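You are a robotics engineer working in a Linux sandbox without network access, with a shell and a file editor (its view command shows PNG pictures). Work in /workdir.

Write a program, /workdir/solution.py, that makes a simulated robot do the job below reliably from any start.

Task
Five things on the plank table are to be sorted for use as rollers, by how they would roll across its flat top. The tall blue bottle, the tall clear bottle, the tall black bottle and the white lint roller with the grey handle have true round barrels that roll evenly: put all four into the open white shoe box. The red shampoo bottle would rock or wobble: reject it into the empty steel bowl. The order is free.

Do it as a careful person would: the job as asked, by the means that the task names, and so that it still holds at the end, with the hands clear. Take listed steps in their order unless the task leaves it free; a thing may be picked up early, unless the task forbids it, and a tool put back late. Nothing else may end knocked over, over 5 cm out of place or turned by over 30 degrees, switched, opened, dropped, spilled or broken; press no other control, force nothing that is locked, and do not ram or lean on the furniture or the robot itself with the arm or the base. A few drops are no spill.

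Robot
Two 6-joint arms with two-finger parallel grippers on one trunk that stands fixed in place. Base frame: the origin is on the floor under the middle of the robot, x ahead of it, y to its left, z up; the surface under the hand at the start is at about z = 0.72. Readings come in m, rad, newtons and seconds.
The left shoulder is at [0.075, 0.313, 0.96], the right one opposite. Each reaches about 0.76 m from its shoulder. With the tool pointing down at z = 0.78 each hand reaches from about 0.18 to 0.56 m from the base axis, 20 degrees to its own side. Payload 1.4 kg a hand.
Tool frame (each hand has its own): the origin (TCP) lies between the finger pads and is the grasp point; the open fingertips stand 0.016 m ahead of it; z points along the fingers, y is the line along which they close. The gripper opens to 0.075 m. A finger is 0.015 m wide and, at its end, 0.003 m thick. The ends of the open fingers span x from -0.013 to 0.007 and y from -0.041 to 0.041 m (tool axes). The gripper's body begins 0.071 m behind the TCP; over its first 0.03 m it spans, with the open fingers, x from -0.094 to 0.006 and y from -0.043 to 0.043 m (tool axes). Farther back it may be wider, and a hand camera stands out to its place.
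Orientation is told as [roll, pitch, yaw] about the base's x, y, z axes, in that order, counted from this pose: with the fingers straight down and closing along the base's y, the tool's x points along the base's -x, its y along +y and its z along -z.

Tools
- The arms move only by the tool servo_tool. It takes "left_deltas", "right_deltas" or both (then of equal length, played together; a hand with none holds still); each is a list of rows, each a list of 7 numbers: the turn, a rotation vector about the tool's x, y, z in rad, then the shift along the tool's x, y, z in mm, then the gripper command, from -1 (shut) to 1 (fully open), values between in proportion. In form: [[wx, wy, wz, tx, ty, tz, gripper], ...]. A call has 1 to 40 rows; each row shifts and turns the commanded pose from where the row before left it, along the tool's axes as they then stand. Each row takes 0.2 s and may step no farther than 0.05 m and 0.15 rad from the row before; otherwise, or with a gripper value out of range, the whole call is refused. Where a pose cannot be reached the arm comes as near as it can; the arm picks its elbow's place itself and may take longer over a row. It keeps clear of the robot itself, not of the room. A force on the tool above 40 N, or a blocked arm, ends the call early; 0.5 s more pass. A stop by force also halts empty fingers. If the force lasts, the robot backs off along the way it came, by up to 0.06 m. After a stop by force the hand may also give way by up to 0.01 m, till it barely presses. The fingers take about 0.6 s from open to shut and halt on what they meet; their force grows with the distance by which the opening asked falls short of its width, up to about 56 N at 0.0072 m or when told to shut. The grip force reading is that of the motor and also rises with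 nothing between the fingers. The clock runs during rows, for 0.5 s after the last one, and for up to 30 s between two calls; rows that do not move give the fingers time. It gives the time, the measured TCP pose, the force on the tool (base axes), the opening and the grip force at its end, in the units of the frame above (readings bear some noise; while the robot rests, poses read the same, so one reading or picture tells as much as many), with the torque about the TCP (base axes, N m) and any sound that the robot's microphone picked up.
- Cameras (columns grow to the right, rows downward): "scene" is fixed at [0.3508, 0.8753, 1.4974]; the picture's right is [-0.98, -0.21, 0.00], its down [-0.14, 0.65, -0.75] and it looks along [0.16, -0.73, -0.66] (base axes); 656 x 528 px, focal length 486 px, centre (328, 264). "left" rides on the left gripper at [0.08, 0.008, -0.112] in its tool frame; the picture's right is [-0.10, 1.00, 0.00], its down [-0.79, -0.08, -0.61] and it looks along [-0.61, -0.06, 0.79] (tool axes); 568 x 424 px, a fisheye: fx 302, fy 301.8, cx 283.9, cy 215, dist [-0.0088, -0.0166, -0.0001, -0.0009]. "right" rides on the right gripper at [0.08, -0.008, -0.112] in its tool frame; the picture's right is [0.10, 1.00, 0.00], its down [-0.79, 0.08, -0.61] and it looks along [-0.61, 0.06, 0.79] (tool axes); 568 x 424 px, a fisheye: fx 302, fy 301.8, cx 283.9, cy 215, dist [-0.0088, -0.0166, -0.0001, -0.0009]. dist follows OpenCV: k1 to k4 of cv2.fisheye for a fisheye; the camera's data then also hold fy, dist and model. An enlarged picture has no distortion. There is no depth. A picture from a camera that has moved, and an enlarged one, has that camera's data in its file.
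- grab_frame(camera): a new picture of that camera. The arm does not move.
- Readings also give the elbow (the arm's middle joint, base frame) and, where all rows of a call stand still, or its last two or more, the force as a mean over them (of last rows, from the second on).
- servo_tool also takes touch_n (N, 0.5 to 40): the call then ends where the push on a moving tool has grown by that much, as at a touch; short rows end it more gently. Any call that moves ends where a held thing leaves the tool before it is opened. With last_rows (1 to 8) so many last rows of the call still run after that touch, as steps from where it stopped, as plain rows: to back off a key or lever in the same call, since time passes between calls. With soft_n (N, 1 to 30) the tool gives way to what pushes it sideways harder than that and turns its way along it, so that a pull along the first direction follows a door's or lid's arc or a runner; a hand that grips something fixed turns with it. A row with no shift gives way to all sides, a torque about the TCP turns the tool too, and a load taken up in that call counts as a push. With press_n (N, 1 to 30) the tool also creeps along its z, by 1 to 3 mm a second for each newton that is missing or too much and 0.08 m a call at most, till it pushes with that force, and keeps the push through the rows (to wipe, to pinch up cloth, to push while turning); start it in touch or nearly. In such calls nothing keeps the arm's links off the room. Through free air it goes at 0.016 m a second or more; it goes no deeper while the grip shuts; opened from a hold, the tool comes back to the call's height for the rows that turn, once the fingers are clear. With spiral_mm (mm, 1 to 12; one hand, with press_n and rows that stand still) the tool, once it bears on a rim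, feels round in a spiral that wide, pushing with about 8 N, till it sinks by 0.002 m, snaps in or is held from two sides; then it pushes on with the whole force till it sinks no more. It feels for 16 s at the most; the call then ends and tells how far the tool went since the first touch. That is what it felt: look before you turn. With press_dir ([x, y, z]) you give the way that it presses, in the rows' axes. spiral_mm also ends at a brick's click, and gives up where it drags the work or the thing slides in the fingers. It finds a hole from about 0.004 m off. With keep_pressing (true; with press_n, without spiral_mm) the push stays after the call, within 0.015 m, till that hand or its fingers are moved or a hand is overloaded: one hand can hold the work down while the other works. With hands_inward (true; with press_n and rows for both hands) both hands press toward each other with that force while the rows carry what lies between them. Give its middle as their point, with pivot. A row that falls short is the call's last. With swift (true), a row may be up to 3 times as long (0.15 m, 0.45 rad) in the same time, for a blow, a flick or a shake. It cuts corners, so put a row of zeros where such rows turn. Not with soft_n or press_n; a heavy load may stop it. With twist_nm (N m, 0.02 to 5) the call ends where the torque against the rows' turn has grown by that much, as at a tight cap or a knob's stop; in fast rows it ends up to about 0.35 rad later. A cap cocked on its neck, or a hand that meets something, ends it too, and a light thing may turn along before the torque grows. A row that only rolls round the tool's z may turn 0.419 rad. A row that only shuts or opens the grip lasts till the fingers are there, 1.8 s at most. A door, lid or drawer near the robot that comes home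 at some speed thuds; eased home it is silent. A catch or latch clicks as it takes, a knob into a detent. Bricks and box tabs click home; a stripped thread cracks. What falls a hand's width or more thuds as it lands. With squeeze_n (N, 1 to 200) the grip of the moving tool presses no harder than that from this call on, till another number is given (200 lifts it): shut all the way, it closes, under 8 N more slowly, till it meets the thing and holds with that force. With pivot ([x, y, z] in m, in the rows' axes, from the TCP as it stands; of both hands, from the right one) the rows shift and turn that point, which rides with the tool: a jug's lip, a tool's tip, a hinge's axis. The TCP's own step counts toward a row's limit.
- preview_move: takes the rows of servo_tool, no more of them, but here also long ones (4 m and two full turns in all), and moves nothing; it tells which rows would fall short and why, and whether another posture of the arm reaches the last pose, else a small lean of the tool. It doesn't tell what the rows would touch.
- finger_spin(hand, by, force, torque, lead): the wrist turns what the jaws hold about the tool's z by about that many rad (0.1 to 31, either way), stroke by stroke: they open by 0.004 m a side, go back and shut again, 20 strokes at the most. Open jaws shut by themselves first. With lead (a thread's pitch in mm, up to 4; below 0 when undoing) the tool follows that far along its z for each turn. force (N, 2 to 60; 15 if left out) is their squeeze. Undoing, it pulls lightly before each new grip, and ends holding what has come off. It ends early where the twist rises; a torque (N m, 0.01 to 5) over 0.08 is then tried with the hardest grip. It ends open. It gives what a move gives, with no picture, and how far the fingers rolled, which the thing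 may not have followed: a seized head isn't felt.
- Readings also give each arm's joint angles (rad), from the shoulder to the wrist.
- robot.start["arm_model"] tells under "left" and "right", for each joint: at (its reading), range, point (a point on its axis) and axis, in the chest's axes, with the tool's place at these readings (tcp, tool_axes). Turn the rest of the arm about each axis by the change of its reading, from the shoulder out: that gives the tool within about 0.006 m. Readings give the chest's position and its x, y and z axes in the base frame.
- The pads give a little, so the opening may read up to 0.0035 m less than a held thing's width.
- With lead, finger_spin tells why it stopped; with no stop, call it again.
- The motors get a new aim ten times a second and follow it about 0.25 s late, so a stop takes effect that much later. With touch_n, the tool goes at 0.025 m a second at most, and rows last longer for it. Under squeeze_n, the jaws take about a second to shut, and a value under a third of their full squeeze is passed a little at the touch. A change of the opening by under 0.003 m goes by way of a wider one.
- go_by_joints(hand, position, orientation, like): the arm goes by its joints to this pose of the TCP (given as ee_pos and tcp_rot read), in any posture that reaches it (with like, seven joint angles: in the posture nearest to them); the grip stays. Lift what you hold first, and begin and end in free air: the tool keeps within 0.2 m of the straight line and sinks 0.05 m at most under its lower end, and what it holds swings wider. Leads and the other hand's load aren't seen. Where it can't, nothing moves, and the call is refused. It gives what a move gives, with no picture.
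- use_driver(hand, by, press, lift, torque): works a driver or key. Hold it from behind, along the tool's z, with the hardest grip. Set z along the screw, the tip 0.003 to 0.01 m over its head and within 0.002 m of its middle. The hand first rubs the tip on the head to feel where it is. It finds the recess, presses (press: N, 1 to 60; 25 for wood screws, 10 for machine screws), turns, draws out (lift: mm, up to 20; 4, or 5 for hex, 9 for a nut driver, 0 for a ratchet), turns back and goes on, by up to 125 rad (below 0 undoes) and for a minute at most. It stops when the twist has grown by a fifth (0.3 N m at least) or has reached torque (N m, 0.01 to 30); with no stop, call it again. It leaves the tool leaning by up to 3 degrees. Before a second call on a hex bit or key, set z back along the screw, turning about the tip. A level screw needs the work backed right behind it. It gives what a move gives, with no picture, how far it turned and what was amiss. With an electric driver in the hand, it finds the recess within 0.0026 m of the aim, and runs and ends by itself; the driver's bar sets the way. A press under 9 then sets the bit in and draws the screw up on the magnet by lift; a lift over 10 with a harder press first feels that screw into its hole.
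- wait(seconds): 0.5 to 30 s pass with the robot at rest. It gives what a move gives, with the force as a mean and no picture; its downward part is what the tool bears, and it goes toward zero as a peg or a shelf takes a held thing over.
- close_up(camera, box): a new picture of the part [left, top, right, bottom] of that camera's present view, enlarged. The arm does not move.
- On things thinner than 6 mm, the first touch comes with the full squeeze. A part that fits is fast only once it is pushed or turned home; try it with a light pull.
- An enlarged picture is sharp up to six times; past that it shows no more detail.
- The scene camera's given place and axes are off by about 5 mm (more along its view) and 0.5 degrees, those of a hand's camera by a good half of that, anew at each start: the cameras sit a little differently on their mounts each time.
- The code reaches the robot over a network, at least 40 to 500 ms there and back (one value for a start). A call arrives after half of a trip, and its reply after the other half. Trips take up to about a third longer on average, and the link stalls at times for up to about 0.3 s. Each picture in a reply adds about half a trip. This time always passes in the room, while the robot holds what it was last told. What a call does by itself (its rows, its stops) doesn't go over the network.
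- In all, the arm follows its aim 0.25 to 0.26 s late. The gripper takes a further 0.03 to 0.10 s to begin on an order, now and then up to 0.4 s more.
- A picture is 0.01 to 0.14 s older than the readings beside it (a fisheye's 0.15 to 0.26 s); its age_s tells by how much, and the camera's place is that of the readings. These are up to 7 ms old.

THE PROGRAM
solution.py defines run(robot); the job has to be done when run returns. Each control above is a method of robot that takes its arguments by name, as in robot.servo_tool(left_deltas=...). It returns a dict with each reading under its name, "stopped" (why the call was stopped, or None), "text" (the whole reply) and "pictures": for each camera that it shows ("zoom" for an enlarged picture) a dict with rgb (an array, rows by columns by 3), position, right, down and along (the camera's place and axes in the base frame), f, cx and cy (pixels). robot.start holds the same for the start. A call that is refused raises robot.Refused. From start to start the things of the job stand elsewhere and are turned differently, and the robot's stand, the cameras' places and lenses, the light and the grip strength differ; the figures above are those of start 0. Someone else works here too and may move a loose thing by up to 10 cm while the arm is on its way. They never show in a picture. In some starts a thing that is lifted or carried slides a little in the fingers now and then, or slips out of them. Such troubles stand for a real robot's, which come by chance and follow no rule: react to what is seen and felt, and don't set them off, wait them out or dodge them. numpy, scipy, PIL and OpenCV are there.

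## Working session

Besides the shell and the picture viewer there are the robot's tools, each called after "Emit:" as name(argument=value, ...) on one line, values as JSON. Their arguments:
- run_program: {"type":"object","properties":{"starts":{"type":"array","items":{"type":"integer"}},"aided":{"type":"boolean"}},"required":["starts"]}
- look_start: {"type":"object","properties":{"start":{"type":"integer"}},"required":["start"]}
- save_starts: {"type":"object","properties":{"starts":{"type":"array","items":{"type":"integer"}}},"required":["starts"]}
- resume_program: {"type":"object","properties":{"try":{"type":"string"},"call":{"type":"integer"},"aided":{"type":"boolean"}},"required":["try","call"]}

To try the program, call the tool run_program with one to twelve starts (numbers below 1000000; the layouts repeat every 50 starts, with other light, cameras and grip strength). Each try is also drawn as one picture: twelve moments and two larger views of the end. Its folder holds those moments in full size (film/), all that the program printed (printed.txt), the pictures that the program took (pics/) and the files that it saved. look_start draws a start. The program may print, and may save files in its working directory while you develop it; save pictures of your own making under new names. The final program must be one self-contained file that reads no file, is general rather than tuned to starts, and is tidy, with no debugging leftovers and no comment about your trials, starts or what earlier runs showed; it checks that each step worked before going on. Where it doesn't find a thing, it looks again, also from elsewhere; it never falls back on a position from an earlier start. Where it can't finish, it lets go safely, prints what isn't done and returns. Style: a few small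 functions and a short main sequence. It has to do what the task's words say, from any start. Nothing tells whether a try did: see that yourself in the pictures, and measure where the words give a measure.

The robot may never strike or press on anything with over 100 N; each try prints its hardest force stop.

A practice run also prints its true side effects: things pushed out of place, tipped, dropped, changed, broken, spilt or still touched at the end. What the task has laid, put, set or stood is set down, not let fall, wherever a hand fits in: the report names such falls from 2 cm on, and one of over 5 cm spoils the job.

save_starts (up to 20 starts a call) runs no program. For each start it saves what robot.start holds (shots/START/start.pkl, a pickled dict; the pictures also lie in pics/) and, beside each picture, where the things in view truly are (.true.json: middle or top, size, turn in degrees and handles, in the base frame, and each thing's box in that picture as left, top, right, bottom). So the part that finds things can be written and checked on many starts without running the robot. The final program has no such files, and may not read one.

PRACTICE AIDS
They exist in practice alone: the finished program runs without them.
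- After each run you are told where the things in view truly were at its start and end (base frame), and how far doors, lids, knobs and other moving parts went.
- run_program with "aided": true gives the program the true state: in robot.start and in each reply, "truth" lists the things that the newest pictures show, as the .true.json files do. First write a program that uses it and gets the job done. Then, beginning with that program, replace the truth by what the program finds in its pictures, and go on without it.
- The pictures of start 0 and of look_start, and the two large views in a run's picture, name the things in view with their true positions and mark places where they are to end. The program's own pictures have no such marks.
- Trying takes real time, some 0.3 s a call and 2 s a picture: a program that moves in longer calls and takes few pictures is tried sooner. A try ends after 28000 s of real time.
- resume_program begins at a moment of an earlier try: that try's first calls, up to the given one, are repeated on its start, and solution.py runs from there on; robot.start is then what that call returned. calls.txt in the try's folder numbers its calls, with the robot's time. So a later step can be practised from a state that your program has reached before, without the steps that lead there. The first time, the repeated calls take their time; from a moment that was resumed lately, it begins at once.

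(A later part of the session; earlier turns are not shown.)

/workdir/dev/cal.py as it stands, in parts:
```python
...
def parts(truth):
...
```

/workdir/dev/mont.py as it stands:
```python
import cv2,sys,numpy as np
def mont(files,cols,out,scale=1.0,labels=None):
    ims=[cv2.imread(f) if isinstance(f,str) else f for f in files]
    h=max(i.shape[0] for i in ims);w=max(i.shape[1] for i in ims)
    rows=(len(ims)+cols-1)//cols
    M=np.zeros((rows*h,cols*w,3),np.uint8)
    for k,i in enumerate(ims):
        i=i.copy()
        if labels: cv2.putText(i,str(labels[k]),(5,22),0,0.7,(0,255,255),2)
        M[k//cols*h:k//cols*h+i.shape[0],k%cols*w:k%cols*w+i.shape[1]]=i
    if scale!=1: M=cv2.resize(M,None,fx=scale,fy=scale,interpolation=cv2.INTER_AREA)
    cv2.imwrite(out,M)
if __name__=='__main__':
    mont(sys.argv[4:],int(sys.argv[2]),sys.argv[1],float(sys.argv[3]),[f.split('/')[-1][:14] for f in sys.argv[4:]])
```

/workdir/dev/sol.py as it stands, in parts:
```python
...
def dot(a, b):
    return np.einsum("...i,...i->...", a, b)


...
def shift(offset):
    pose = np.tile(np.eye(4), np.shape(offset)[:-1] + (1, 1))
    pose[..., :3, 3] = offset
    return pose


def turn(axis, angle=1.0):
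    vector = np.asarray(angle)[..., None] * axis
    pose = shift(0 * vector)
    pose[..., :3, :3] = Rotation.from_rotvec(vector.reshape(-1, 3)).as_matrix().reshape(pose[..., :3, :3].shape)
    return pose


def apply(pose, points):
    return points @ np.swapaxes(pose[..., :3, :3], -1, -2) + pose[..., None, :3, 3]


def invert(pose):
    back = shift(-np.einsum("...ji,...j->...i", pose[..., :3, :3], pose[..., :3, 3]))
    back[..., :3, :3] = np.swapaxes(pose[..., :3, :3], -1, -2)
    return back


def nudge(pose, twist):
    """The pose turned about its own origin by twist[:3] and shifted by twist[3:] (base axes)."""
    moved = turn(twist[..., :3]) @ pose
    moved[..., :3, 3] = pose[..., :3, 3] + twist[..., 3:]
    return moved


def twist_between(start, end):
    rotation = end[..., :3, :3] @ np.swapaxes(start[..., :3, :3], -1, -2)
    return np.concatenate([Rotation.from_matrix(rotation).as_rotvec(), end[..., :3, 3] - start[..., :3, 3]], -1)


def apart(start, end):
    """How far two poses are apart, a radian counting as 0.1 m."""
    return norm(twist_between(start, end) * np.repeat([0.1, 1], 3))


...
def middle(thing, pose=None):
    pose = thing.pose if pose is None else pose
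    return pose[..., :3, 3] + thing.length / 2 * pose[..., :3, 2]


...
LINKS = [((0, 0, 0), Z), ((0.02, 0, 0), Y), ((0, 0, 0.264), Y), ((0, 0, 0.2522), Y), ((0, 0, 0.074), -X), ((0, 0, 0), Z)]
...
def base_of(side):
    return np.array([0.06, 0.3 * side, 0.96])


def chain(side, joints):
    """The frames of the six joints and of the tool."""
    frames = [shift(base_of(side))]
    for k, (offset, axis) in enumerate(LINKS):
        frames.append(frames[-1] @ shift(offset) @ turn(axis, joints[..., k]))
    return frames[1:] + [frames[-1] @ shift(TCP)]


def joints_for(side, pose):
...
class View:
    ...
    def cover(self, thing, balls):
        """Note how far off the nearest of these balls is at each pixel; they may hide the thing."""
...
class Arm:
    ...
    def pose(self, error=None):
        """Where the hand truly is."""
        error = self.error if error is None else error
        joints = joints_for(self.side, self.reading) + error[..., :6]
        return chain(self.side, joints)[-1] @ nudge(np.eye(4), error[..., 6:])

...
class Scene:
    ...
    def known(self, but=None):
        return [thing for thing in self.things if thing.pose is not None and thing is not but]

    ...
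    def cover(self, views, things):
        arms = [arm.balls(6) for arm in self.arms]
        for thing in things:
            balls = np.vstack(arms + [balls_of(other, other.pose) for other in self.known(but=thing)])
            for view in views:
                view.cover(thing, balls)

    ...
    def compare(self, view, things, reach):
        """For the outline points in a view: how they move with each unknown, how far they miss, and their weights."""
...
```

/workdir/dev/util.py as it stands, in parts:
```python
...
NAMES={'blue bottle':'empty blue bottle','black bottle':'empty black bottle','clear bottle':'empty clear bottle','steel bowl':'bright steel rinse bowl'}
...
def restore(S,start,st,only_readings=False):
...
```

```bash
cd /workdir/dev; cat > t26.py <<'E'
# true camera poses per look
from util import *
import sol as S,glob
k,n=int(sys.argv[1]),int(sys.argv[2]);out=[]
for R in sorted(glob.glob('/workdir/runs/01[23]_*'))[k::n]:
    start=pickle.load(open(R+'/start.pkl','rb'));last={}
    for f in sorted(glob.glob(R+'/look*.pkl'),key=lambda f:int(f.split('look')[1][:-4]))[:48]:
        d=pickle.load(open(f,'rb'))
        for ai in (0,1):
            sc=restore(S,start,d['after']);a=sc.arms[ai];T=d['truth']
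            if ai in last and S.apart(last[ai],a.reading)<.001: continue
            last[ai]=a.reading
            held=sc.held;g=[];use=[]
            for t in sc.known():
                o=T.get(NAMES.get(t.name,t.name))
                if o is None or t is held: continue
                e=np.array(o['centre'])-S.middle(t)
                if t is not sc.roller: g.append(e[:2])
                if t is sc.box:
                    y=np.radians(o['yaw']);y0=np.arctan2(t.pose[1,0],t.pose[0,0]);dy=(y-y0+np.pi/2)%np.pi-np.pi/2
                    t.pose=t.pose@S.turn(S.Z,dy)
                t.pose=S.shift([e[0],e[1],0])@t.pose;use.append(t)
            g=np.array([*np.median(g,0),0]);want=S.shift(g)@a.pose()
            sc.held=None
            if held: held.pose=S.shift(g)@held.pose
            a.error=np.concatenate([np.zeros(6),np.zeros(6)]);a.error[6:]=S.twist_between(np.eye(4),S.invert(a.pose())@want)
            v=S.View(d['pics'][a.name],a);sc.cover([v],sc.known());p=sc.parts[a];idx=np.arange(p.start+6,p.stop)
            for reach in (.008,.006,.004,.003,.003,.002,.002):
                sl,mi,w=sc.compare(v,use,reach);sl=sl[idx]
                H=sl*w@sl.T;a.error[6:]+=np.linalg.solve(H+np.diag(1/np.array([.02]*3+[.005]*3)**2),sl@(w*mi))
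            out.append(dict(run=R[-11:],n=f[-6:-4],tag=d['tag'],arm=ai,reading=a.reading,true=a.pose(),err=a.error[6:].copy(),H=H,held=held and sc.holder is a and held.name,aim=a.aim))
pickle.dump(out,open('cam%d.pkl'%k,'wb'))
E
export OMP_NUM_THREADS=1; (python3 t26.py 0 2 & python3 t26.py 1 2; wait); python3 - <<'E'
import pickle,numpy as np
np.set_printoptions(suppress=True,linewidth=200)
import sys;sys.path.insert(0,'.')
import sol as S
D=pickle.load(open('cam0.pkl','rb'))+pickle.load(open('cam1.pkl','rb'))
print(len(D))
for d in D:
    if d['run'].endswith('013_start19') and int(d['n'])<32:
        q=S.joints_for(1-2*d['arm'],d['reading']);dq=S.joints_for(1-2*d['arm'],d['true'])-q
        print(d['n'],d['tag'][:5],d['arm'],q.round(2),(dq*1000).round(),(1000*(d['true']-d['reading'])[:3,3]).round(),(1000*np.sqrt(np.diag(np.linalg.inv(d['H']+np.eye(6))))).round())
E
```

```text
596
00 surve 0 [-0.02 -0.34  1.51  1.56 -0.17  0.37] [-55.  91. -40.  72.  63. -25.] [ -3.  -3. -11.] [5. 7. 4. 3. 2. 2.]
00 surve 1 [-0.01 -0.32  1.49  1.62  0.3  -0.66] [ 15. -10.  -1.  -2. -22.   4.] [-1. -0.  2.] [6. 6. 4. 3. 2. 2.]
01 take 1 [ 0.23  0.11  2.34 -0.43  0.2  -0.08] [  4. -11.  18. -15. -25. -10.] [-2. -3.  0.] [4. 5. 3. 1. 1. 1.]
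02 reach 1 [ 0.28  0.41  2.08 -0.49  0.15 -0.05] [  5.  -8.  17. -14. -28.  -9.] [-2. -3.  0.] [8. 7. 6. 1. 0. 1.]
03 put 1 [ 0.28  0.22  1.99 -0.13  0.15 -0.05] [  5.  -6.  13.  -9. -23. -16.] [-1. -3. -1.] [5. 6. 7. 2. 2. 2.]
04 put 1 [-0.1   0.05  2.08 -0.07 -0.1   0.07] [  1.  -4.   1.  -1.  -3. -21.] [-0. -1.  1.] [154.  74.  74.  43.  28.  64.]
05 set_d 1 [-0.11  0.17  2.16 -0.35 -0.1   0.07] [ -3. -15.  16.  -1.  -5. -13.] [-5. -2.  0.] [42. 44. 10.  6.  7. 20.]
06 surve 1 [-0.03 -0.31  1.49  1.62  0.3  -0.66] [ 10. -10.  -3.   0. -23.   1.] [-1. -2.  2.] [6. 6. 4. 2. 2. 2.]
07 take 0 [-0.65  0.08  2.46 -0.91  0.17 -0.03] [ 32. 124. -94. 109.   2.  43.] [ 21.   4. -41.] [3. 6. 3. 1. 0. 1.]
08 reach 0 [-0.66  0.27  2.26 -0.91  0.16 -0.08] [  21.   99. -106.  148.   10.   43.] [ 20.   2. -40.] [3. 6. 4. 1. 0. 1.]
09 reach 0 [-0.65  0.29  2.27 -0.94  0.15 -0.07] [  23.   95. -110.  159.    8.   41.] [ 21.   2. -40.] [3. 6. 4. 1. 0. 1.]
10 put 0 [-0.65  0.04  2.16 -0.54  0.14 -0.07] [ 21. 118. -85. 109.  12.  41.] [ 19.   3. -43.] [4. 6. 4. 1. 1. 1.]
11 put 0 [-0.58  0.55  1.06 -0.01  0.29 -0.09] [   1.  124. -118.  126.   48.   35.] [ 18.  -0. -50.] [1000. 1000. 1000. 1000. 1000. 1000.]
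12 set_d 0 [-0.57  0.7   1.34 -0.46  0.3  -0.07] [  -1.  108. -152.  210.   63.   37.] [ 15.   3. -46.] [915. 455. 821. 231. 543. 935.]
13 surve 0 [-0.04 -0.42  1.56  1.46 -0.2   0.34] [-64.  82. -26.  64.  72. -26.] [ -3.  -3. -15.] [4. 7. 2. 3. 2. 2.]
14 take 0 [-0.8  -0.03  2.05 -0.15  0.07 -0.08] [ 35. 107. -67. 101.   7.  50.] [ 17.  10. -39.] [3. 5. 3. 1. 1. 1.]
15 reach 0 [-0.81  0.27  1.84 -0.24  0.07 -0.09] [ 27. 100. -95. 140.  11.  48.] [ 17.   9. -39.] [2. 5. 3. 1. 0. 1.]
16 reach 0 [-0.8   0.26  1.86 -0.26  0.07 -0.09] [ 25. 100. -96. 141.  12.  48.] [ 16.   8. -39.] [2. 5. 3. 1. 0. 1.]
17 put 0 [-0.8   0.18  1.66  0.06  0.06 -0.09] [ 23. 106. -89. 133.  16.  43.] [ 16.   8. -40.] [16. 13.  5.  3.  5.  2.]
18 put 0 [-0.48  0.58  0.72  0.61  0.39 -0.24] [   2.  160. -197.  174.   47.   32.] [ 13.   4. -43.] [1000. 1000. 1000. 1000. 1000. 1000.]
19 set_d 0 [-0.46  0.57  1.16  0.18  0.38 -0.25] [  -4.  132. -171.  183.   39.   35.] [ 10.   1. -38.] [40. 29. 15.  2.  6. 11.]
20 surve 0 [-0.04 -0.41  1.55  1.44 -0.2   0.33] [-65.  83. -26.  63.  73. -28.] [ -3.  -4. -16.] [4. 8. 2. 3. 2. 2.]
21 take 0 [-0.2  -0.35  2.6  -0.63 -0.29  0.01] [-25. 179. -62.  17.  64.  34.] [ 18.  -1. -41.] [3. 9. 4. 2. 1. 3.]
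22 reach 0 [-0.28 -0.02  2.4  -0.78 -0.21 -0.01] [ -8. 133. -78.  74.  45.  36.] [ 19.  -0. -41.] [ 3. 10.  4.  2.  1.  2.]
23 reach 0 [-0.27 -0.01  2.39 -0.76 -0.22 -0.01] [ -9. 130. -80.  81.  45.  35.] [ 18.   0. -40.] [ 3. 10.  4.  2.  1.  2.]
24 put 0 [-0.27 -0.21  2.21 -0.35 -0.23 -0.01] [-17. 127. -27.  21.  54.  30.] [ 14.  -1. -45.] [54. 27. 12. 11. 14. 28.]
25 put 0 [-0.11  0.64  0.76  0.24 -0.59  0.07] [ -15.  136. -159.  160.   61.   30.] [ 20.  -3. -47.] [1000. 1000. 1000. 1000. 1000. 1000.]
26 set_d 0 [-0.1   0.7   1.12 -0.19 -0.61  0.08] [ -13.  103. -118.  129.   46.    9.] [ 16.  -3. -39.] [30. 34. 25.  3.  7. 12.]
27 surve 0 [-0.03 -0.41  1.54  1.45 -0.21  0.33] [-60.  87. -34.  70.  72. -28.] [ -3.  -3. -15.] [ 5. 13.  4.  5.  3.  4.]
28 take 0 [ 0.69  1.13  0.73  1.4  -0.68 -1.16] [-31.  23.  23.  57.  36. -25.] [-12. -22. -16.] [777. 426. 631.  66.  64.  58.]
29 surve 0 [-0.03 -0.38  1.51  1.47 -0.22  0.33] [-52.  86. -32.  68.  67. -20.] [ -2.  -2. -15.] [ 5. 13.  4.  5.  3.  4.]
30 take 0 [ 0.69  1.1   0.8   1.36 -0.69 -1.17] [-32.  26.  14.  61.  38. -27.] [-10. -22. -16.] [775. 430. 634.  65.  64.  56.]
31 surve 0 [-0.03 -0.38  1.51  1.47 -0.22  0.32] [-49.  89. -33.  67.  65. -17.] [ -1.  -2. -15.] [ 6. 13.  4.  5.  3.  4.]
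```

```bash
cd /workdir/dev; cat > t27.py <<'E'
import pickle,numpy as np,sys
np.set_printoptions(suppress=True,linewidth=200)
sys.path.insert(0,'.')
import sol as S
from scipy.optimize import least_squares
D=pickle.load(open('cam0.pkl','rb'))+pickle.load(open('cam1.pkl','rb'))
D=[d for d in D if np.sqrt(np.diag(np.linalg.inv(d['H']+np.eye(6))))[:3].max()<.03]
keys=sorted({(d['run'],d['arm']) for d in D});print(len(D),len(keys))
CAM=S.shift([.08,0,-.112])
def torques(side,q,load=0):
    F=S.chain(side,q);masses=[(1,[0,0,.13],1.4),(2,[-.03,0,.13],1.0),(3,[-.03,0,.04],.45),(4,[0,0,.02],.4),(6,[-.035,0,-.11],.75),(6,[0,0,0],load)]
    t=np.zeros(q.shape)
    for j in range(6):
        ax=F[j][...,:3,:3]@S.LINKS[j][1]
        for k,c,m in masses:
            if k>=j: t[...,j]+=S.dot(np.cross(S.apply(F[k],np.array([c],float))[...,0,:]-F[j][...,:3,3],[0,0,-9.81*m]),ax)
    return t
G={}
for key in keys:
    E=[d for d in D if (d['run'],d['arm'])==key];side=1-2*key[1]
    q=S.joints_for(side,np.array([d['reading'] for d in E]));qa=S.joints_for(side,np.array([d['aim'] for d in E]))
    W=[]
    for d in E:
        C=np.linalg.inv(d['H']+np.eye(6))+np.diag([.004]*3+[.001]*3)**2;W.append(np.linalg.cholesky(np.linalg.inv(C)).T)
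    G[key]=dict(E=E,side=side,q=q,qa=qa,true=np.array([d['true'] for d in E]),W=np.array(W),tau=torques(side,q))
def resid(g,p,extra):
    P=S.chain(g['side'],g['q']+p[:6]+extra)[-1]@CAM@S.nudge(np.eye(4),p[6:12])@S.invert(CAM)
    return S.twist_between(np.eye(4),S.invert(P)@g['true'])
def fit(name,n,extra,prior,mount=1):
    R=[];Ps=[]
    sd=np.r_[[.05]*6,np.array([.005]*3+[.003]*3)*mount,prior]
    for key,g in G.items():
        f=lambda p:np.r_[np.einsum('nij,nj->ni',g['W'],resid(g,p,extra(g,p[12:]))).ravel(),p/sd]
        r=least_squares(f,np.zeros(12+n),x_scale=sd);g['res']=resid(g,r.x,extra(g,r.x[12:]));g['p']=r.x
        R.append(2*r.cost);Ps.append(r.x)
    Ps=np.array(Ps);print(name,'chi2/obs %.2f'%(sum(R)/len(D)/6),np.round(R).astype(int))
    print(' mean',(1000*Ps.mean(0)).round(1));print(' sd  ',(1000*Ps.std(0)).round(1))
    res=np.vstack([g['res'] for g in G.values()]);print(' res',(1000*res.std(0)).round(1));return Ps
if __name__=='__main__':
    print('tau',np.vstack([g['tau'] for g in G.values()]).std(0).round(2),np.vstack([g['tau'] for g in G.values()]).mean(0).round(2))
    P=fit('offsets',0,lambda g,p:0,[],1e-3)
    for k,p in zip(G,P): print(k,(1000*p[:6]).round())
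    fit('offsets+mount',0,lambda g,p:0,[])
    fit('+compliance',6,lambda g,p:p*g['tau'],[.05]*6)
    fit('+backlash',6,lambda g,p:p*np.tanh(g['tau']/.1),[.05]*6)
    fit('+lag',6,lambda g,p:p*(g['qa']-g['q']),[1]*6)
    fit('+scale',6,lambda g,p:p*g['q'],[.05]*6)
E
OMP_NUM_THREADS=1 python3 t27.py
```

```text
394 28
tau [0.   3.53 0.49 0.4  0.08 0.  ] [ 0.    7.1   5.57  0.99 -0.01 -0.  ]
offsets chi2/obs 3.72 [ 184   55  129   37  119   26 1692  183  161   79  520   65  959   73  103  165  748   83   34   68 1429   20  119   64 1271   91  183  135]
 mean [ 1.7  3.3  3.7  1.9 -7.3 -0.9 -0.  -0.   0.  -0.  -0.  -0. ]
 sd   [10.7 39.8 44.9 56.3 19.8 42.   0.   0.   0.   0.   0.   0. ]
 res [7.1 6.7 5.7 3.6 3.5 5.3]
('/012_start0', 0) [ -4.  14.  -7.  15.  30. -14.]
('/012_start0', 1) [ -4. -26.  29. -13.  -5.  43.]
('/012_start2', 0) [ 12.  24. -18.  31. -16. -35.]
('/012_start2', 1) [-19.  14. -12.  40.  14. -24.]
('/012_start4', 0) [ -2.  16. -13.  21.  12.  -9.]
('/012_start4', 1) [ -5.  26. -17.  19.  21. -51.]
('/012_start8', 0) [  16.   91. -101.  109.  -16.  -31.]
('/012_start8', 1) [ 14. -50.  69. -58. -19.  -1.]
('/013_start1', 0) [  7.  26. -21.  40. -10.  51.]
('/013_start1', 1) [-11. -29.  38. -43.  10.   0.]
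('012_start11', 0) [  6.  35. -34.  56. -12.  15.]
('012_start11', 1) [ -5.  13. -11.  11.   0. -62.]
('012_start25', 0) [   2.  -70.   99. -124.  -19.   27.]
('012_start25', 1) [-13.  10.  -7.  21.  -6.  56.]
('013_start13', 0) [  4. -32.  45. -50. -15.   4.]
('013_start13', 1) [-15.  28. -23.  54.  21. -86.]
('013_start16', 0) [-11. -45.  34. -38.   3. -42.]
('013_start16', 1) [ 17.  11. -14.   7. -21.   9.]
('013_start18', 0) [ 10.  13.  -5.   7. -40.  74.]
('013_start18', 1) [ 13.  26. -24.  34. -15. -45.]
('013_start19', 0) [  8. 103. -69. 103.  29.  38.]
('013_start19', 1) [ -0.  -6.  12. -11. -14. -14.]
('013_start24', 0) [ -3. -10.   8.  -9.   6.  26.]
('013_start24', 1) [ 25. -27.  38. -58. -54.  26.]
('013_start25', 0) [   2.  -74.  115. -139.  -23.   29.]
('013_start25', 1) [-13.  10.  -6.  20.  -7.  57.]
('013_start28', 0) [  7. -27.  37. -48. -29.  19.]
('013_start28', 1) [  9.  30. -39.  55. -30. -85.]
offsets+mount chi2/obs 2.26 [ 109   20  121   20   84   15 1303   49  133   24  399   40  690   54   78  130  108   22   21   38  733    8   57   31  808   67   98   79]
 mean [ 0.8  9.8 -1.3  4.3 -7.7 -1.  -0.9 -2.3 -0.2 -0.3  0.7 -1.7]
 sd   [10.  24.7 30.4 50.3 19.  42.5  8.6 10.4  1.   3.3  2.3  5.2]
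 res [7.  7.1 5.2 3.1 3.  3.1]
+compliance chi2/obs 1.29 [ 69  15  93  11  48  14 828  29  76  11 178  37 302  50  30 104  73  21  19  33 375   4  49  19 395  58  54  43]
 mean [  0.6  -1.4 -10.8   1.8  -6.2  -1.4   0.5  -2.3  -0.2  -0.9   0.6   0.1  -0.    0.4   2.3   5.9  11.8   0.6]
 sd   [10.3 51.  47.2 39.3 20.1 42.6  3.2  4.7  0.9  2.3  1.9  4.6  0.   2.1  3.6 18.  32.2  4. ]
 res [7.3 9.  5.5 2.4 2.8 2. ]
+backlash chi2/obs 2.11 [  94   20  120   19   53   13 1249   48  119   23  366   38  582   54   68  122  107   21   18   37  722    8   56   28  763   62   97   76]
 mean [ 1.1  4.7 -0.6  5.5 -8.5 -0.9 -1.3 -3.1 -0.2 -0.5  0.6 -1.5  0.   4.7 -0.6 -0.1 -0.7  2. ]
 sd   [10.8 12.3 14.9 33.1 20.2 42.3  8.9  6.9  0.9  3.8  2.   5.5  0.  12.3 14.9 50.4 20.8 39.4]
 res [8.  6.9 5.  3.  2.9 3. ]
+lag chi2/obs 1.88 [  77   15  105   13   75   12 1061   35  109   18  298   27  651   48   64   88  104   19   19   32  672    5   42   25  620   60   89   58]
 mean [   0.2    7.3   -1.3    5.9   -7.1   -1.4   -0.7   -2.6   -0.3   -0.4    0.9   -0.9 -292.1   -4.5 -110.9 -114.1 -121.1 -213. ]
 sd   [  9.9  27.6  29.8  49.4  18.6  42.4   7.6   8.8   1.    3.3   2.2   5.  456.3 186.1 312.9 236.7 309.4 253.6]
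 res [7.1 7.1 5.1 2.7 2.7 3. ]
+scale chi2/obs 0.73 [ 83  14  74  12  58  11 290  27  68  11 101  31 125  34  26  49  57  16  16  24 200   6  46  17 207  42  44  39]
 mean [  2.4   5.2   4.5  10.7  -7.8  -0.3   0.2  -1.8  -0.1  -0.3   0.3  -0.9  -6.    0.1  -4.2  -3.9  -8.4 -14.3]
 sd   [ 8.8 40.9 36.7 51.4 19.4 41.9  3.7  4.9  1.   2.6  2.2  3.6 17.3 17.6  5.1  5.6 17.6 17.7]
 res [7.5 8.1 5.  2.2 1.7 1.7]
```

```bash
cd /workdir/dev; cat > t28.py <<'E'
from t27 import *
def res2(g,p,extra=0):
    B=S.shift(S.base_of(g['side']))
    P=S.nudge(B,p[12:18])@S.invert(B)@S.chain(g['side'],g['q']+p[:6]+extra)[-1]@CAM@S.nudge(np.eye(4),p[6:12])@S.invert(CAM)
    return S.twist_between(np.eye(4),S.invert(P)@g['true'])
def fit2(name,sd,extra=lambda g,p:0,show=0):
    R=[];Ps=[];sd=np.array(sd)
    for key,g in G.items():
        f=lambda p:np.r_[np.einsum('nij,nj->ni',g['W'],res2(g,p,extra(g,p[18:]))).ravel(),p/sd]
        r=least_squares(f,np.zeros(len(sd)),x_scale=sd);g['res']=res2(g,r.x,extra(g,r.x[18:]));g['p']=r.x
        R.append(2*r.cost);Ps.append(r.x)
        if show: print(key,(1000*r.x).round().astype(int),round(2*r.cost),len(g['q']))
    Ps=np.array(Ps);print(name,'chi2/obs %.2f'%(sum(R)/len(D)/6),np.round(R).astype(int))
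    print(' mean',(1000*Ps.mean(0)).round(1));print(' sd  ',(1000*Ps.std(0)).round(1))
    res=np.vstack([g['res'] for g in G.values()]);print(' res',(1000*res.std(0)).round(1));return Ps
M=[.005]*3+[.003]*3
if __name__=='__main__':
    fit2('base shift',[.05]*6+M+[1e-6]*3+[.03]*3,show=1)
    fit2('base shift+rot',[.05]*6+M+[.03]*3+[.03]*3)
E
OMP_NUM_THREADS=1 python3 t28.py
```

```text
394 28
('/012_start0', 0) [ -7   6   3  21  30 -15  -3  -3  -1  -1   2  -1   0   0   0   4  -2  -1] 84 28
('/012_start0', 1) [ -3   6   4 -14  -3  43   4  -3   1   3  -1  -3   0   0   0  -4   0   5] 17 9
('/012_start2', 0) [  6  10  -1  31  -9 -38   2   1   0   1  -2  -3   0   0   0   9   1   0] 66 25
('/012_start2', 1) [-19  24   3  24  12 -26   0  -1   0   1   0  -1   0   0   0   3   2  10] 15 6
('/012_start4', 0) [ -3  10 -10  28  15 -11  -1  -2   2  -1  -5  -4   0   0   0   6   3  -3] 48 21
('/012_start4', 1) [-13  -1  14  17  23 -57   0   0  -1  -1   0   0   0   0   0   6   5   1] 11 6
('/012_start8', 0) [  7   7  19  84 -13 -34   0   1   0   0  -2   6   0   0   0  27   1   3] 72 24
('/012_start8', 1) [  0  11  11 -63 -16 -10   1  -3   0   5  -1  -4   0   0   0 -13   5   9] 23 7
('/013_start1', 0) [ 3  7  0 44 -7 47  0 -2  0 -1  0 -3  0  0  0  9 -2 -2] 68 18
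('/013_start1', 1) [-12   9  -5 -44  10   4   1   3   0   4  -1  -4   0   0   0 -10   4   1] 12 6
('012_start11', 0) [ -2  10   6  52 -14  12  -1   2   0   1   1  -1   0   0   0  16   2   1] 36 14
('012_start11', 1) [ -3  -1  10  13  -3 -59   0  -4   0  -1  -1  -1   0   0   0   6   4   0] 29 13
('012_start25', 0) [  17   10    5 -106  -24   32   -1   -3    1    1   -2   -4    0    0    0  -21    0    8] 47 16
('012_start25', 1) [ -5   6  10  26 -11  63  -1  -8   1   0  -2  -3   0   0   0   8   1   3] 34 10
('013_start13', 0) [  6   3   4 -44 -14   4   1   4   0   0   0  -3   0   0   0  -9  -1   0] 15 11
('013_start13', 1) [-11   3  10  44  15 -82  -2   7  -1   3   1  -7   0   0   0  13   5   1] 36 14
('013_start16', 0) [  4  11   2 -72  -6 -32  -2   1   0   4   0  -7   0   0   0 -16   1   7] 26 13
('013_start16', 1) [  8   8 -10  10 -17   2   4  -3   0  -2   0   0   0   0   0  -1   4  -1] 19 12
('013_start18', 0) [ 14   7   5   2 -36  74   4  -3   2   2  -3  -1   0   0   0   2   0   1] 20 10
('013_start18', 1) [  2   4  -2  29 -13 -51   0   1  -2   2   3  -2   0   0   0   5   4  -2] 23 11
('013_start19', 0) [  0  14   8 110  22  32 -16   8   1   4  -2  -3   0   0   0  28  -9  -2] 107 24
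('013_start19', 1) [ -9  13  -6 -11 -11 -19   2   0   0   1   0  -1   0   0   0  -6   4   1] 5 5
('013_start24', 0) [  0   5  13 -19   9  25   3  -5   1  -1  -1  -3   0   0   0   1   0   4] 52 20
('013_start24', 1) [  4   9  -1 -56 -47  12   2  -1   0   2   0  -1   0   0   0 -12   6   1] 8 6
('013_start25', 0) [  16    9    4 -107  -23   33    0   -1    0    0    0   -5    0    0    0  -22   -3    5] 62 19
('013_start25', 1) [ -1   7  11  22 -11  65   1  -6   1   0  -1  -3   0   0   0   9  -2   3] 39 12
('013_start28', 0) [  5   6   6 -46 -25  16   5  -2   0  -2   1   0   0   0   0  -8   2   3] 40 18
('013_start28', 1) [ 16  10   2  43 -30 -80   4  -1  -1   0   0  -4   0   0   0  12   1   2] 30 16
base shift chi2/obs 0.44 [ 84  17  66  15  48  11  72  23  68  12  36  29  47  34  15  36  26  19  20  23 107   5  52   8  62  39  40  30]
 mean [ 0.7  8.   4.   0.6 -7.1 -1.7  0.2 -0.9  0.2  0.9 -0.6 -2.3  0.  -0.   0.   1.5  1.3  2.1]
 sd   [ 8.8  4.8  7.  51.6 18.3 42.1  3.7  3.4  0.8  2.   1.6  2.4  0.   0.   0.  12.3  3.2  3.4]
 res [5.6 5.  5.  1.3 1.2 1.1]
base shift+rot chi2/obs 0.33 [63 12 40  9 39 10 60 17 47 11 31 22 37 22 13 31 26 13 16 17 64  5 33  6 52 24 36 28]
 mean [  0.8  18.5   3.1   0.8  -6.1  -0.8   0.2   0.8   0.2   0.5  -0.5  -1.9  -1.5 -13.2   0.3   0.9   1.1   1.2]
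 sd   [ 5.8  9.5  6.8 52.2 19.2 40.3  2.7  2.2  0.7  2.   1.4  2.3  5.5  9.1  2.1 12.2  2.9  3.3]
 res [4.6 4.7 3.9 1.2 1.1 1. ]
```

```bash
cd /workdir/dev; mkdir -p old3; cp p1.py p2.py p3.py p4.py sol.py old3/; cp sol.py sol_old.py; grep -n "side\b" p1.py p2.py p3.py p4.py | grep -v "for side\|sides" ; cat build.py; cat t9.py; cat t16.py
cat >> t28.py <<'E'
E
cat > t29.py <<'E'
from t28 import *
P=fit2('no mount',[.05]*6+[1e-6]*9+[.03]*3)
V=np.c_[P[:,:6],P[:,15:]]
print(np.corrcoef(V.T).round(2))
A=np.c_[np.ones(len(V)),V[:,3:6]]
c=np.linalg.lstsq(A,V,rcond=None)[0];print(c.round(4));print((1000*(V-A@c).std(0)).round(1))
for s in (0,1): print((1000*V[s::2].mean(0)).round(1))
E
OMP_NUM_THREADS=1 python3 t29.py
```

```text
p1.py:122:        """Seen from eye (own frame): outline points, their tangents, points just inside, tints, and which exist."""
p1.py:154:                marks.append((wall + 0.002 * out + side * (reach + 0.002) * along + h * Z, Z, -side * along, out, out))
p1.py:213:def base_of(side):
p1.py:214:    return np.array([0.06, 0.3 * side, 0.96])
p1.py:217:def chain(side, joints):
p1.py:219:    frames = [shift(base_of(side))]
p1.py:225:def joints_for(side, pose):
p1.py:226:    wrist = pose[..., :3, 3] - pose[..., :3, :3] @ TCP - base_of(side)
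p1.py:255:def arm_balls(side, joints, opening, steps=3):
p1.py:256:    frames = chain(side, joints)
p2.py:22:    def __init__(self, robot, name, side):
p2.py:23:        self.robot, self.name, self.side, self.error = robot, name, side, np.zeros(12)
p2.py:33:        joints = joints_for(self.side, self.reading) + error[..., :6]
p2.py:34:        return chain(self.side, joints)[-1] @ nudge(np.eye(4), error[..., 6:])
p2.py:38:        joints = joints_for(self.side, pose @ invert(nudge(np.eye(4), self.error[6:])))
p2.py:39:        return chain(self.side, joints - self.error[:6])[-1]
p2.py:45:        return arm_balls(self.side, joints_for(self.side, self.pose()), self.width, steps)
p3.py:33:        balls = arm_balls(arm.side, joints, opening)
p3.py:56:    margins = np.where((slack(joints_for(arm.side, tools)) > 0) & (free > 0)[:, None, None], free[:, None, None], -1)
p3.py:60:        joints = joints_for(arm.side, np.concatenate([lifts[pose] @ tool, tool @ shift([[0, 0, -BACK / 2], [0, 0, -BACK]])], 1))
p3.py:106:    outside = scene.within(places[:, :3], lambda vessel: 1) == 0
p3.py:108:    return poses[outside & natural & scene.on_table(poses[:, :3, 3], 0.04) & scene.on_table(places, 0.06)]
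p3.py:164:    aim, start, goal = joints_for(arm.side, np.array([arm.aim, arm.reading, arm.as_read(end)])) + offsets
p3.py:174:            load = balls_of(scene.held, chain(arm.side, way)[-1] @ scene.in_hand)
p3.py:192:    arm.follow(lambda s: chain(arm.side, joints(bends, s, aim) - offsets)[-1])
p4.py:15:            travel(scene, arm, shift([x, y * arm.side, z]) @ turn(Z, 0.14 + heading * arm.side) @ turn(Y, np.pi - lean))
import os
def build():
    src=''.join(open(f'/workdir/dev/{p}.py').read() for p in('p1','p2','p3','p4') if os.path.exists(f'/workdir/dev/{p}.py'))
    open('/workdir/dev/sol.py','w').write(src)
    return src
from util import *
from build import build;build()
import sol as S
def park(side): return S.shift([.28,.28*side,1.07])@S.turn(S.Z,.14-.57*side)@S.turn(S.Y,np.pi-.45)
def setup(s):
    d=pickle.load(open(f'/workdir/shots/{s}/start.pkl','rb'));T=truth_of(s)
    sc=S.Scene(Fake(d))
    for a in sc.arms: a.reading=park(a.side)
    for t in sc.things: t.pose=true_pose(S,t,T[NAMES.get(t.name,t.name)])
    b=sc.box.pose[:3,3];sc.table=(b[0]-.26,b[1]-.045)
    sc.clutter=np.array([[b[0]+.043,b[1]+.42,z,.045] for z in(.76,.8,.84)]+[[b[0]+.09+dx,b[1]-.35+dy,.76,.025] for dx in np.arange(-.04,.05,.02) for dy in np.arange(-.07,.08,.02)])
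    return sc
def do(sc,t,m,arm,tool,op,st):
    grip=S.invert(t.pose)@tool
    goals,bonus=st();st=None if len(goals) in(9,44) else 1
    tools,mm=S.access(sc,sc.room(arm,t),arm,t,goals,grip[None],[op])
    k=S.merit(mm,bonus).argmax();t.pose=goals[k]
    g=np.degrees(np.arctan2(-grip[2,2],-grip[2,0]))%360
    return '%s %s g%d %2d/%2d%s'%(t.name[:3],arm.name[0],round(g if g<300 else g-360),m*1000,mm[k,0]*1000,'' if st is None else ' T%d'%t.pose[2,2].round())
def play(sc):
    out=[]
    for k in range(10):
        left=sc.undone()
        if not left: break
        try: out.append(do(sc,*S.choose(sc,left)))
        except (S.Setback,TypeError) as e: out.append('FAIL');break
    return ' | '.join(out)
if __name__=='__main__':
  for s in eval(sys.argv[1]):
    t0=time.time();o=play(setup(s))
    print('%2d %2ds'%(s,time.time()-t0),o,flush=True)
from util import *
from build import build;build()
import sol as S
k,n=int(sys.argv[1]),int(sys.argv[2])
for s,start,data,T in surveys()[k::n]:
    if len(sys.argv)>4 and s not in eval(sys.argv[4]): continue
    for i,order in eval(sys.argv[3]):
        if i>=len(data): continue
        d=data[i];sc=restore(S,start,d['before'],True)
        V=[S.View(d['pics'][m.name],m) for m in sc.mounts]
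        t0=time.time();sc.take_in([V[int(j)] for j in order])
        pv=[sum((v.match(t,S.invert(v.camera())@t.pose,.003) for t in sc.known()),np.full(2,1e-6)) for v in V]
        E=np.array([(S.middle(t)-T[NAMES.get(t.name,t.name)]['centre'])[:2] for t in sc.known()])*1000
        bad=len(E)<7 or np.abs(E-np.median(E,0)).max()>9
        print('%2d'%s,i,order,'%2ds'%(time.time()-t0),'BAD '+report(S,sc,T) if bad else 'ok %s %d'%(np.median(E,0).round(),np.abs(E-np.median(E,0)).max()),np.round(sc.table-np.array(T['shoe box']['centre'][:2]),2),' '.join('%d'%(100*m/sh) for sh,m in pv),flush=True)
394 28
no mount chi2/obs 0.71 [104  24  81  16  98  11 148  33  96  30  37  35  92  47  28 106  71  22  30  32 162   6  79  10 126  54  52  50]
 mean [ 0.2 10.1  4.7 -2.1 -7.1 -1.9 -0.  -0.   0.   0.  -0.  -0.   0.  -0.   0.  -0.5  0.7  3.9]
 sd   [ 8.9  7.2  8.1 53.5 20.1 42.2  0.   0.   0.   0.   0.   0.   0.   0.   0.  12.5  3.   4.1]
 res [6.  5.4 5.2 1.7 1.5 1.6]
[[ 1.   -0.22  0.19 -0.28 -0.69  0.14 -0.19 -0.01  0.05]
 [-0.22  1.   -0.53  0.33  0.11  0.    0.16 -0.29  0.1 ]
 [ 0.19 -0.53  1.   -0.38 -0.02  0.14 -0.19 -0.08  0.51]
 [-0.28  0.33 -0.38  1.    0.45 -0.23  0.96 -0.29 -0.67]
 [-0.69  0.11 -0.02  0.45  1.   -0.21  0.4  -0.37 -0.23]
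 [ 0.14  0.    0.14 -0.23 -0.21  1.   -0.18 -0.47  0.14]
 [-0.19  0.16 -0.19  0.96  0.4  -0.18  1.   -0.31 -0.63]
 [-0.01 -0.29 -0.08 -0.29 -0.37 -0.47 -0.31  1.    0.05]
 [ 0.05  0.1   0.51 -0.67 -0.23  0.14 -0.63  0.05  1.  ]]
[[-0.002   0.0101  0.0051  0.     -0.     -0.     -0.0002  0.0002  0.0039]
 [ 0.0076  0.0483 -0.0693  1.     -0.     -0.      0.231  -0.0149 -0.0548]
 [-0.3143 -0.0109  0.0808  0.      1.     -0.     -0.0258 -0.0577  0.0194]
 [-0.0003  0.0137  0.015   0.     -0.      1.      0.0111 -0.0439  0.    ]]
[6.4 6.8 7.4 0.  0.  0.  3.4 2.1 3.1]
[ 4.3  8.5  7.3 -4.  -6.9 10.9  0.5 -0.5  3.5]
[ -3.8  11.7   2.   -0.3  -7.4 -14.7  -1.5   1.9   4.3]
```

```bash
cd /workdir/dev; cat > t30.py <<'E'
from t27 import *
def res3(g,p,mask,DOWN):
    trim=(S.chain(1,DOWN)[-1]-S.chain(1,DOWN+p[:6]*mask)[-1])[:3,3]
    P=S.shift(trim+p[12:15])@S.chain(g['side'],g['q']+p[:6])[-1]@CAM@S.nudge(np.eye(4),p[6:12])@S.invert(CAM)
    return S.twist_between(np.eye(4),S.invert(P)@g['true'])
def fit3(name,sd,mask,DOWN):
    R=[];Ps=[];sd=np.array(sd)
    for key,g in G.items():
        f=lambda p:np.r_[np.einsum('nij,nj->ni',g['W'],res3(g,p,np.array(mask),np.array(DOWN))).ravel(),p/sd]
        r=least_squares(f,np.zeros(len(sd)),x_scale=sd);R.append(2*r.cost);Ps.append(r.x)
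    Ps=np.array(Ps);print(name,'chi2/obs %.3f'%(sum(R)/len(D)/6),np.round(R).astype(int))
    print(' mean',(1000*Ps.mean(0)).round(1));print(' sd  ',(1000*Ps.std(0)).round(1));return Ps
J=[.01,.012,.01,.055,.025,.045];DOWN=[0,.47,1.63,1.04,0,0]
for M in ([1e-6]*6,[.005]*3+[.003]*3):
  fit3('wrist',J+M+[.004]*3,[0,0,0,1,1,1],DOWN)
  fit3('all',J+M+[.004]*3,[1]*6,DOWN)
  fit3('pitch',J+M+[.004]*3,[0,0,0,1,0,0],DOWN)
E
OMP_NUM_THREADS=1 python3 t30.py
```

```text
394 28
wrist chi2/obs 0.766 [108  27  83  30  99  16 154  38  97  32  39  36 100  52  29 110  77  24  36  35 167   9  84  13 133  60  58  62]
 mean [ 0.7  8.3  4.1 -0.6 -7.2 -1.6 -0.  -0.   0.   0.  -0.  -0.  -0.1 -0.7  3.3]
 sd   [ 7.6  5.2  4.7 52.7 19.7 41.8  0.   0.   0.   0.   0.   0.   2.9  2.4  2.5]
all chi2/obs 0.757 [107  28  83  29  99  15 150  39  98  33  38  36  96  51  29 110  79  25  35  35 169  10  82  14 130  58  55  57]
 mean [ 0.7  9.   4.1 -0.8 -7.2 -1.6 -0.  -0.   0.   0.  -0.  -0.  -2.6 -0.5  0.4]
 sd   [ 7.7  5.6  5.4 52.8 19.8 42.   0.   0.   0.   0.   0.   0.   2.7  2.2  1.8]
pitch chi2/obs 0.768 [107  27  83  30  99  15 152  38  98  33  40  37 100  53  29 110  77  26  35  38 171   9  84  15 132  61  58  58]
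 mean [ 0.9  8.3  4.1 -0.5 -7.3 -1.5 -0.  -0.   0.   0.  -0.  -0.  -0.1  0.4  3.3]
 sd   [ 7.8  5.2  4.8 52.7 19.8 41.8  0.   0.   0.   0.   0.   0.   2.9  2.9  2.5]
wrist chi2/obs 0.476 [ 86  19  68  23  51  15  79  25  69  15  38  30  52  37  16  39  27  22  25  23 109   7  55  11  66  42  42  37]
 mean [ 1.2  6.8  2.1  3.5 -7.  -1.2  0.5 -1.1  0.1  0.4 -0.4 -2.7  0.9 -0.2  1.2]
 sd   [ 7.3  3.1  4.3 51.7 17.4 41.6  3.8  3.4  0.9  1.9  1.6  2.5  1.6  2.3  1.6]
all chi2/obs 0.469 [ 87  18  67  22  51  14  75  24  69  14  37  30  50  36  16  38  27  22  25  23 109   7  54  11  65  41  42  35]
 mean [ 1.1  6.9  3.5  2.2 -7.  -1.3  0.4 -0.9  0.1  0.9 -0.4 -2.5 -0.7  0.2 -0.6]
 sd   [ 7.6  3.4  4.8 51.7 17.6 41.6  3.8  3.4  0.9  2.   1.6  2.5  1.2  1.4  1.2]
pitch chi2/obs 0.477 [ 86  18  68  23  50  14  78  26  69  14  38  31  51  36  16  40  27  22  24  24 112   7  55  13  65  42  42  35]
 mean [ 1.4  6.8  2.1  3.6 -6.9 -1.1  0.6 -1.1  0.1  0.4 -0.2 -2.7  0.9  0.7  1.2]
 sd   [ 7.5  3.1  4.3 51.8 17.5 41.5  4.1  3.4  0.9  1.8  1.8  2.5  1.5  2.4  1.6]
```

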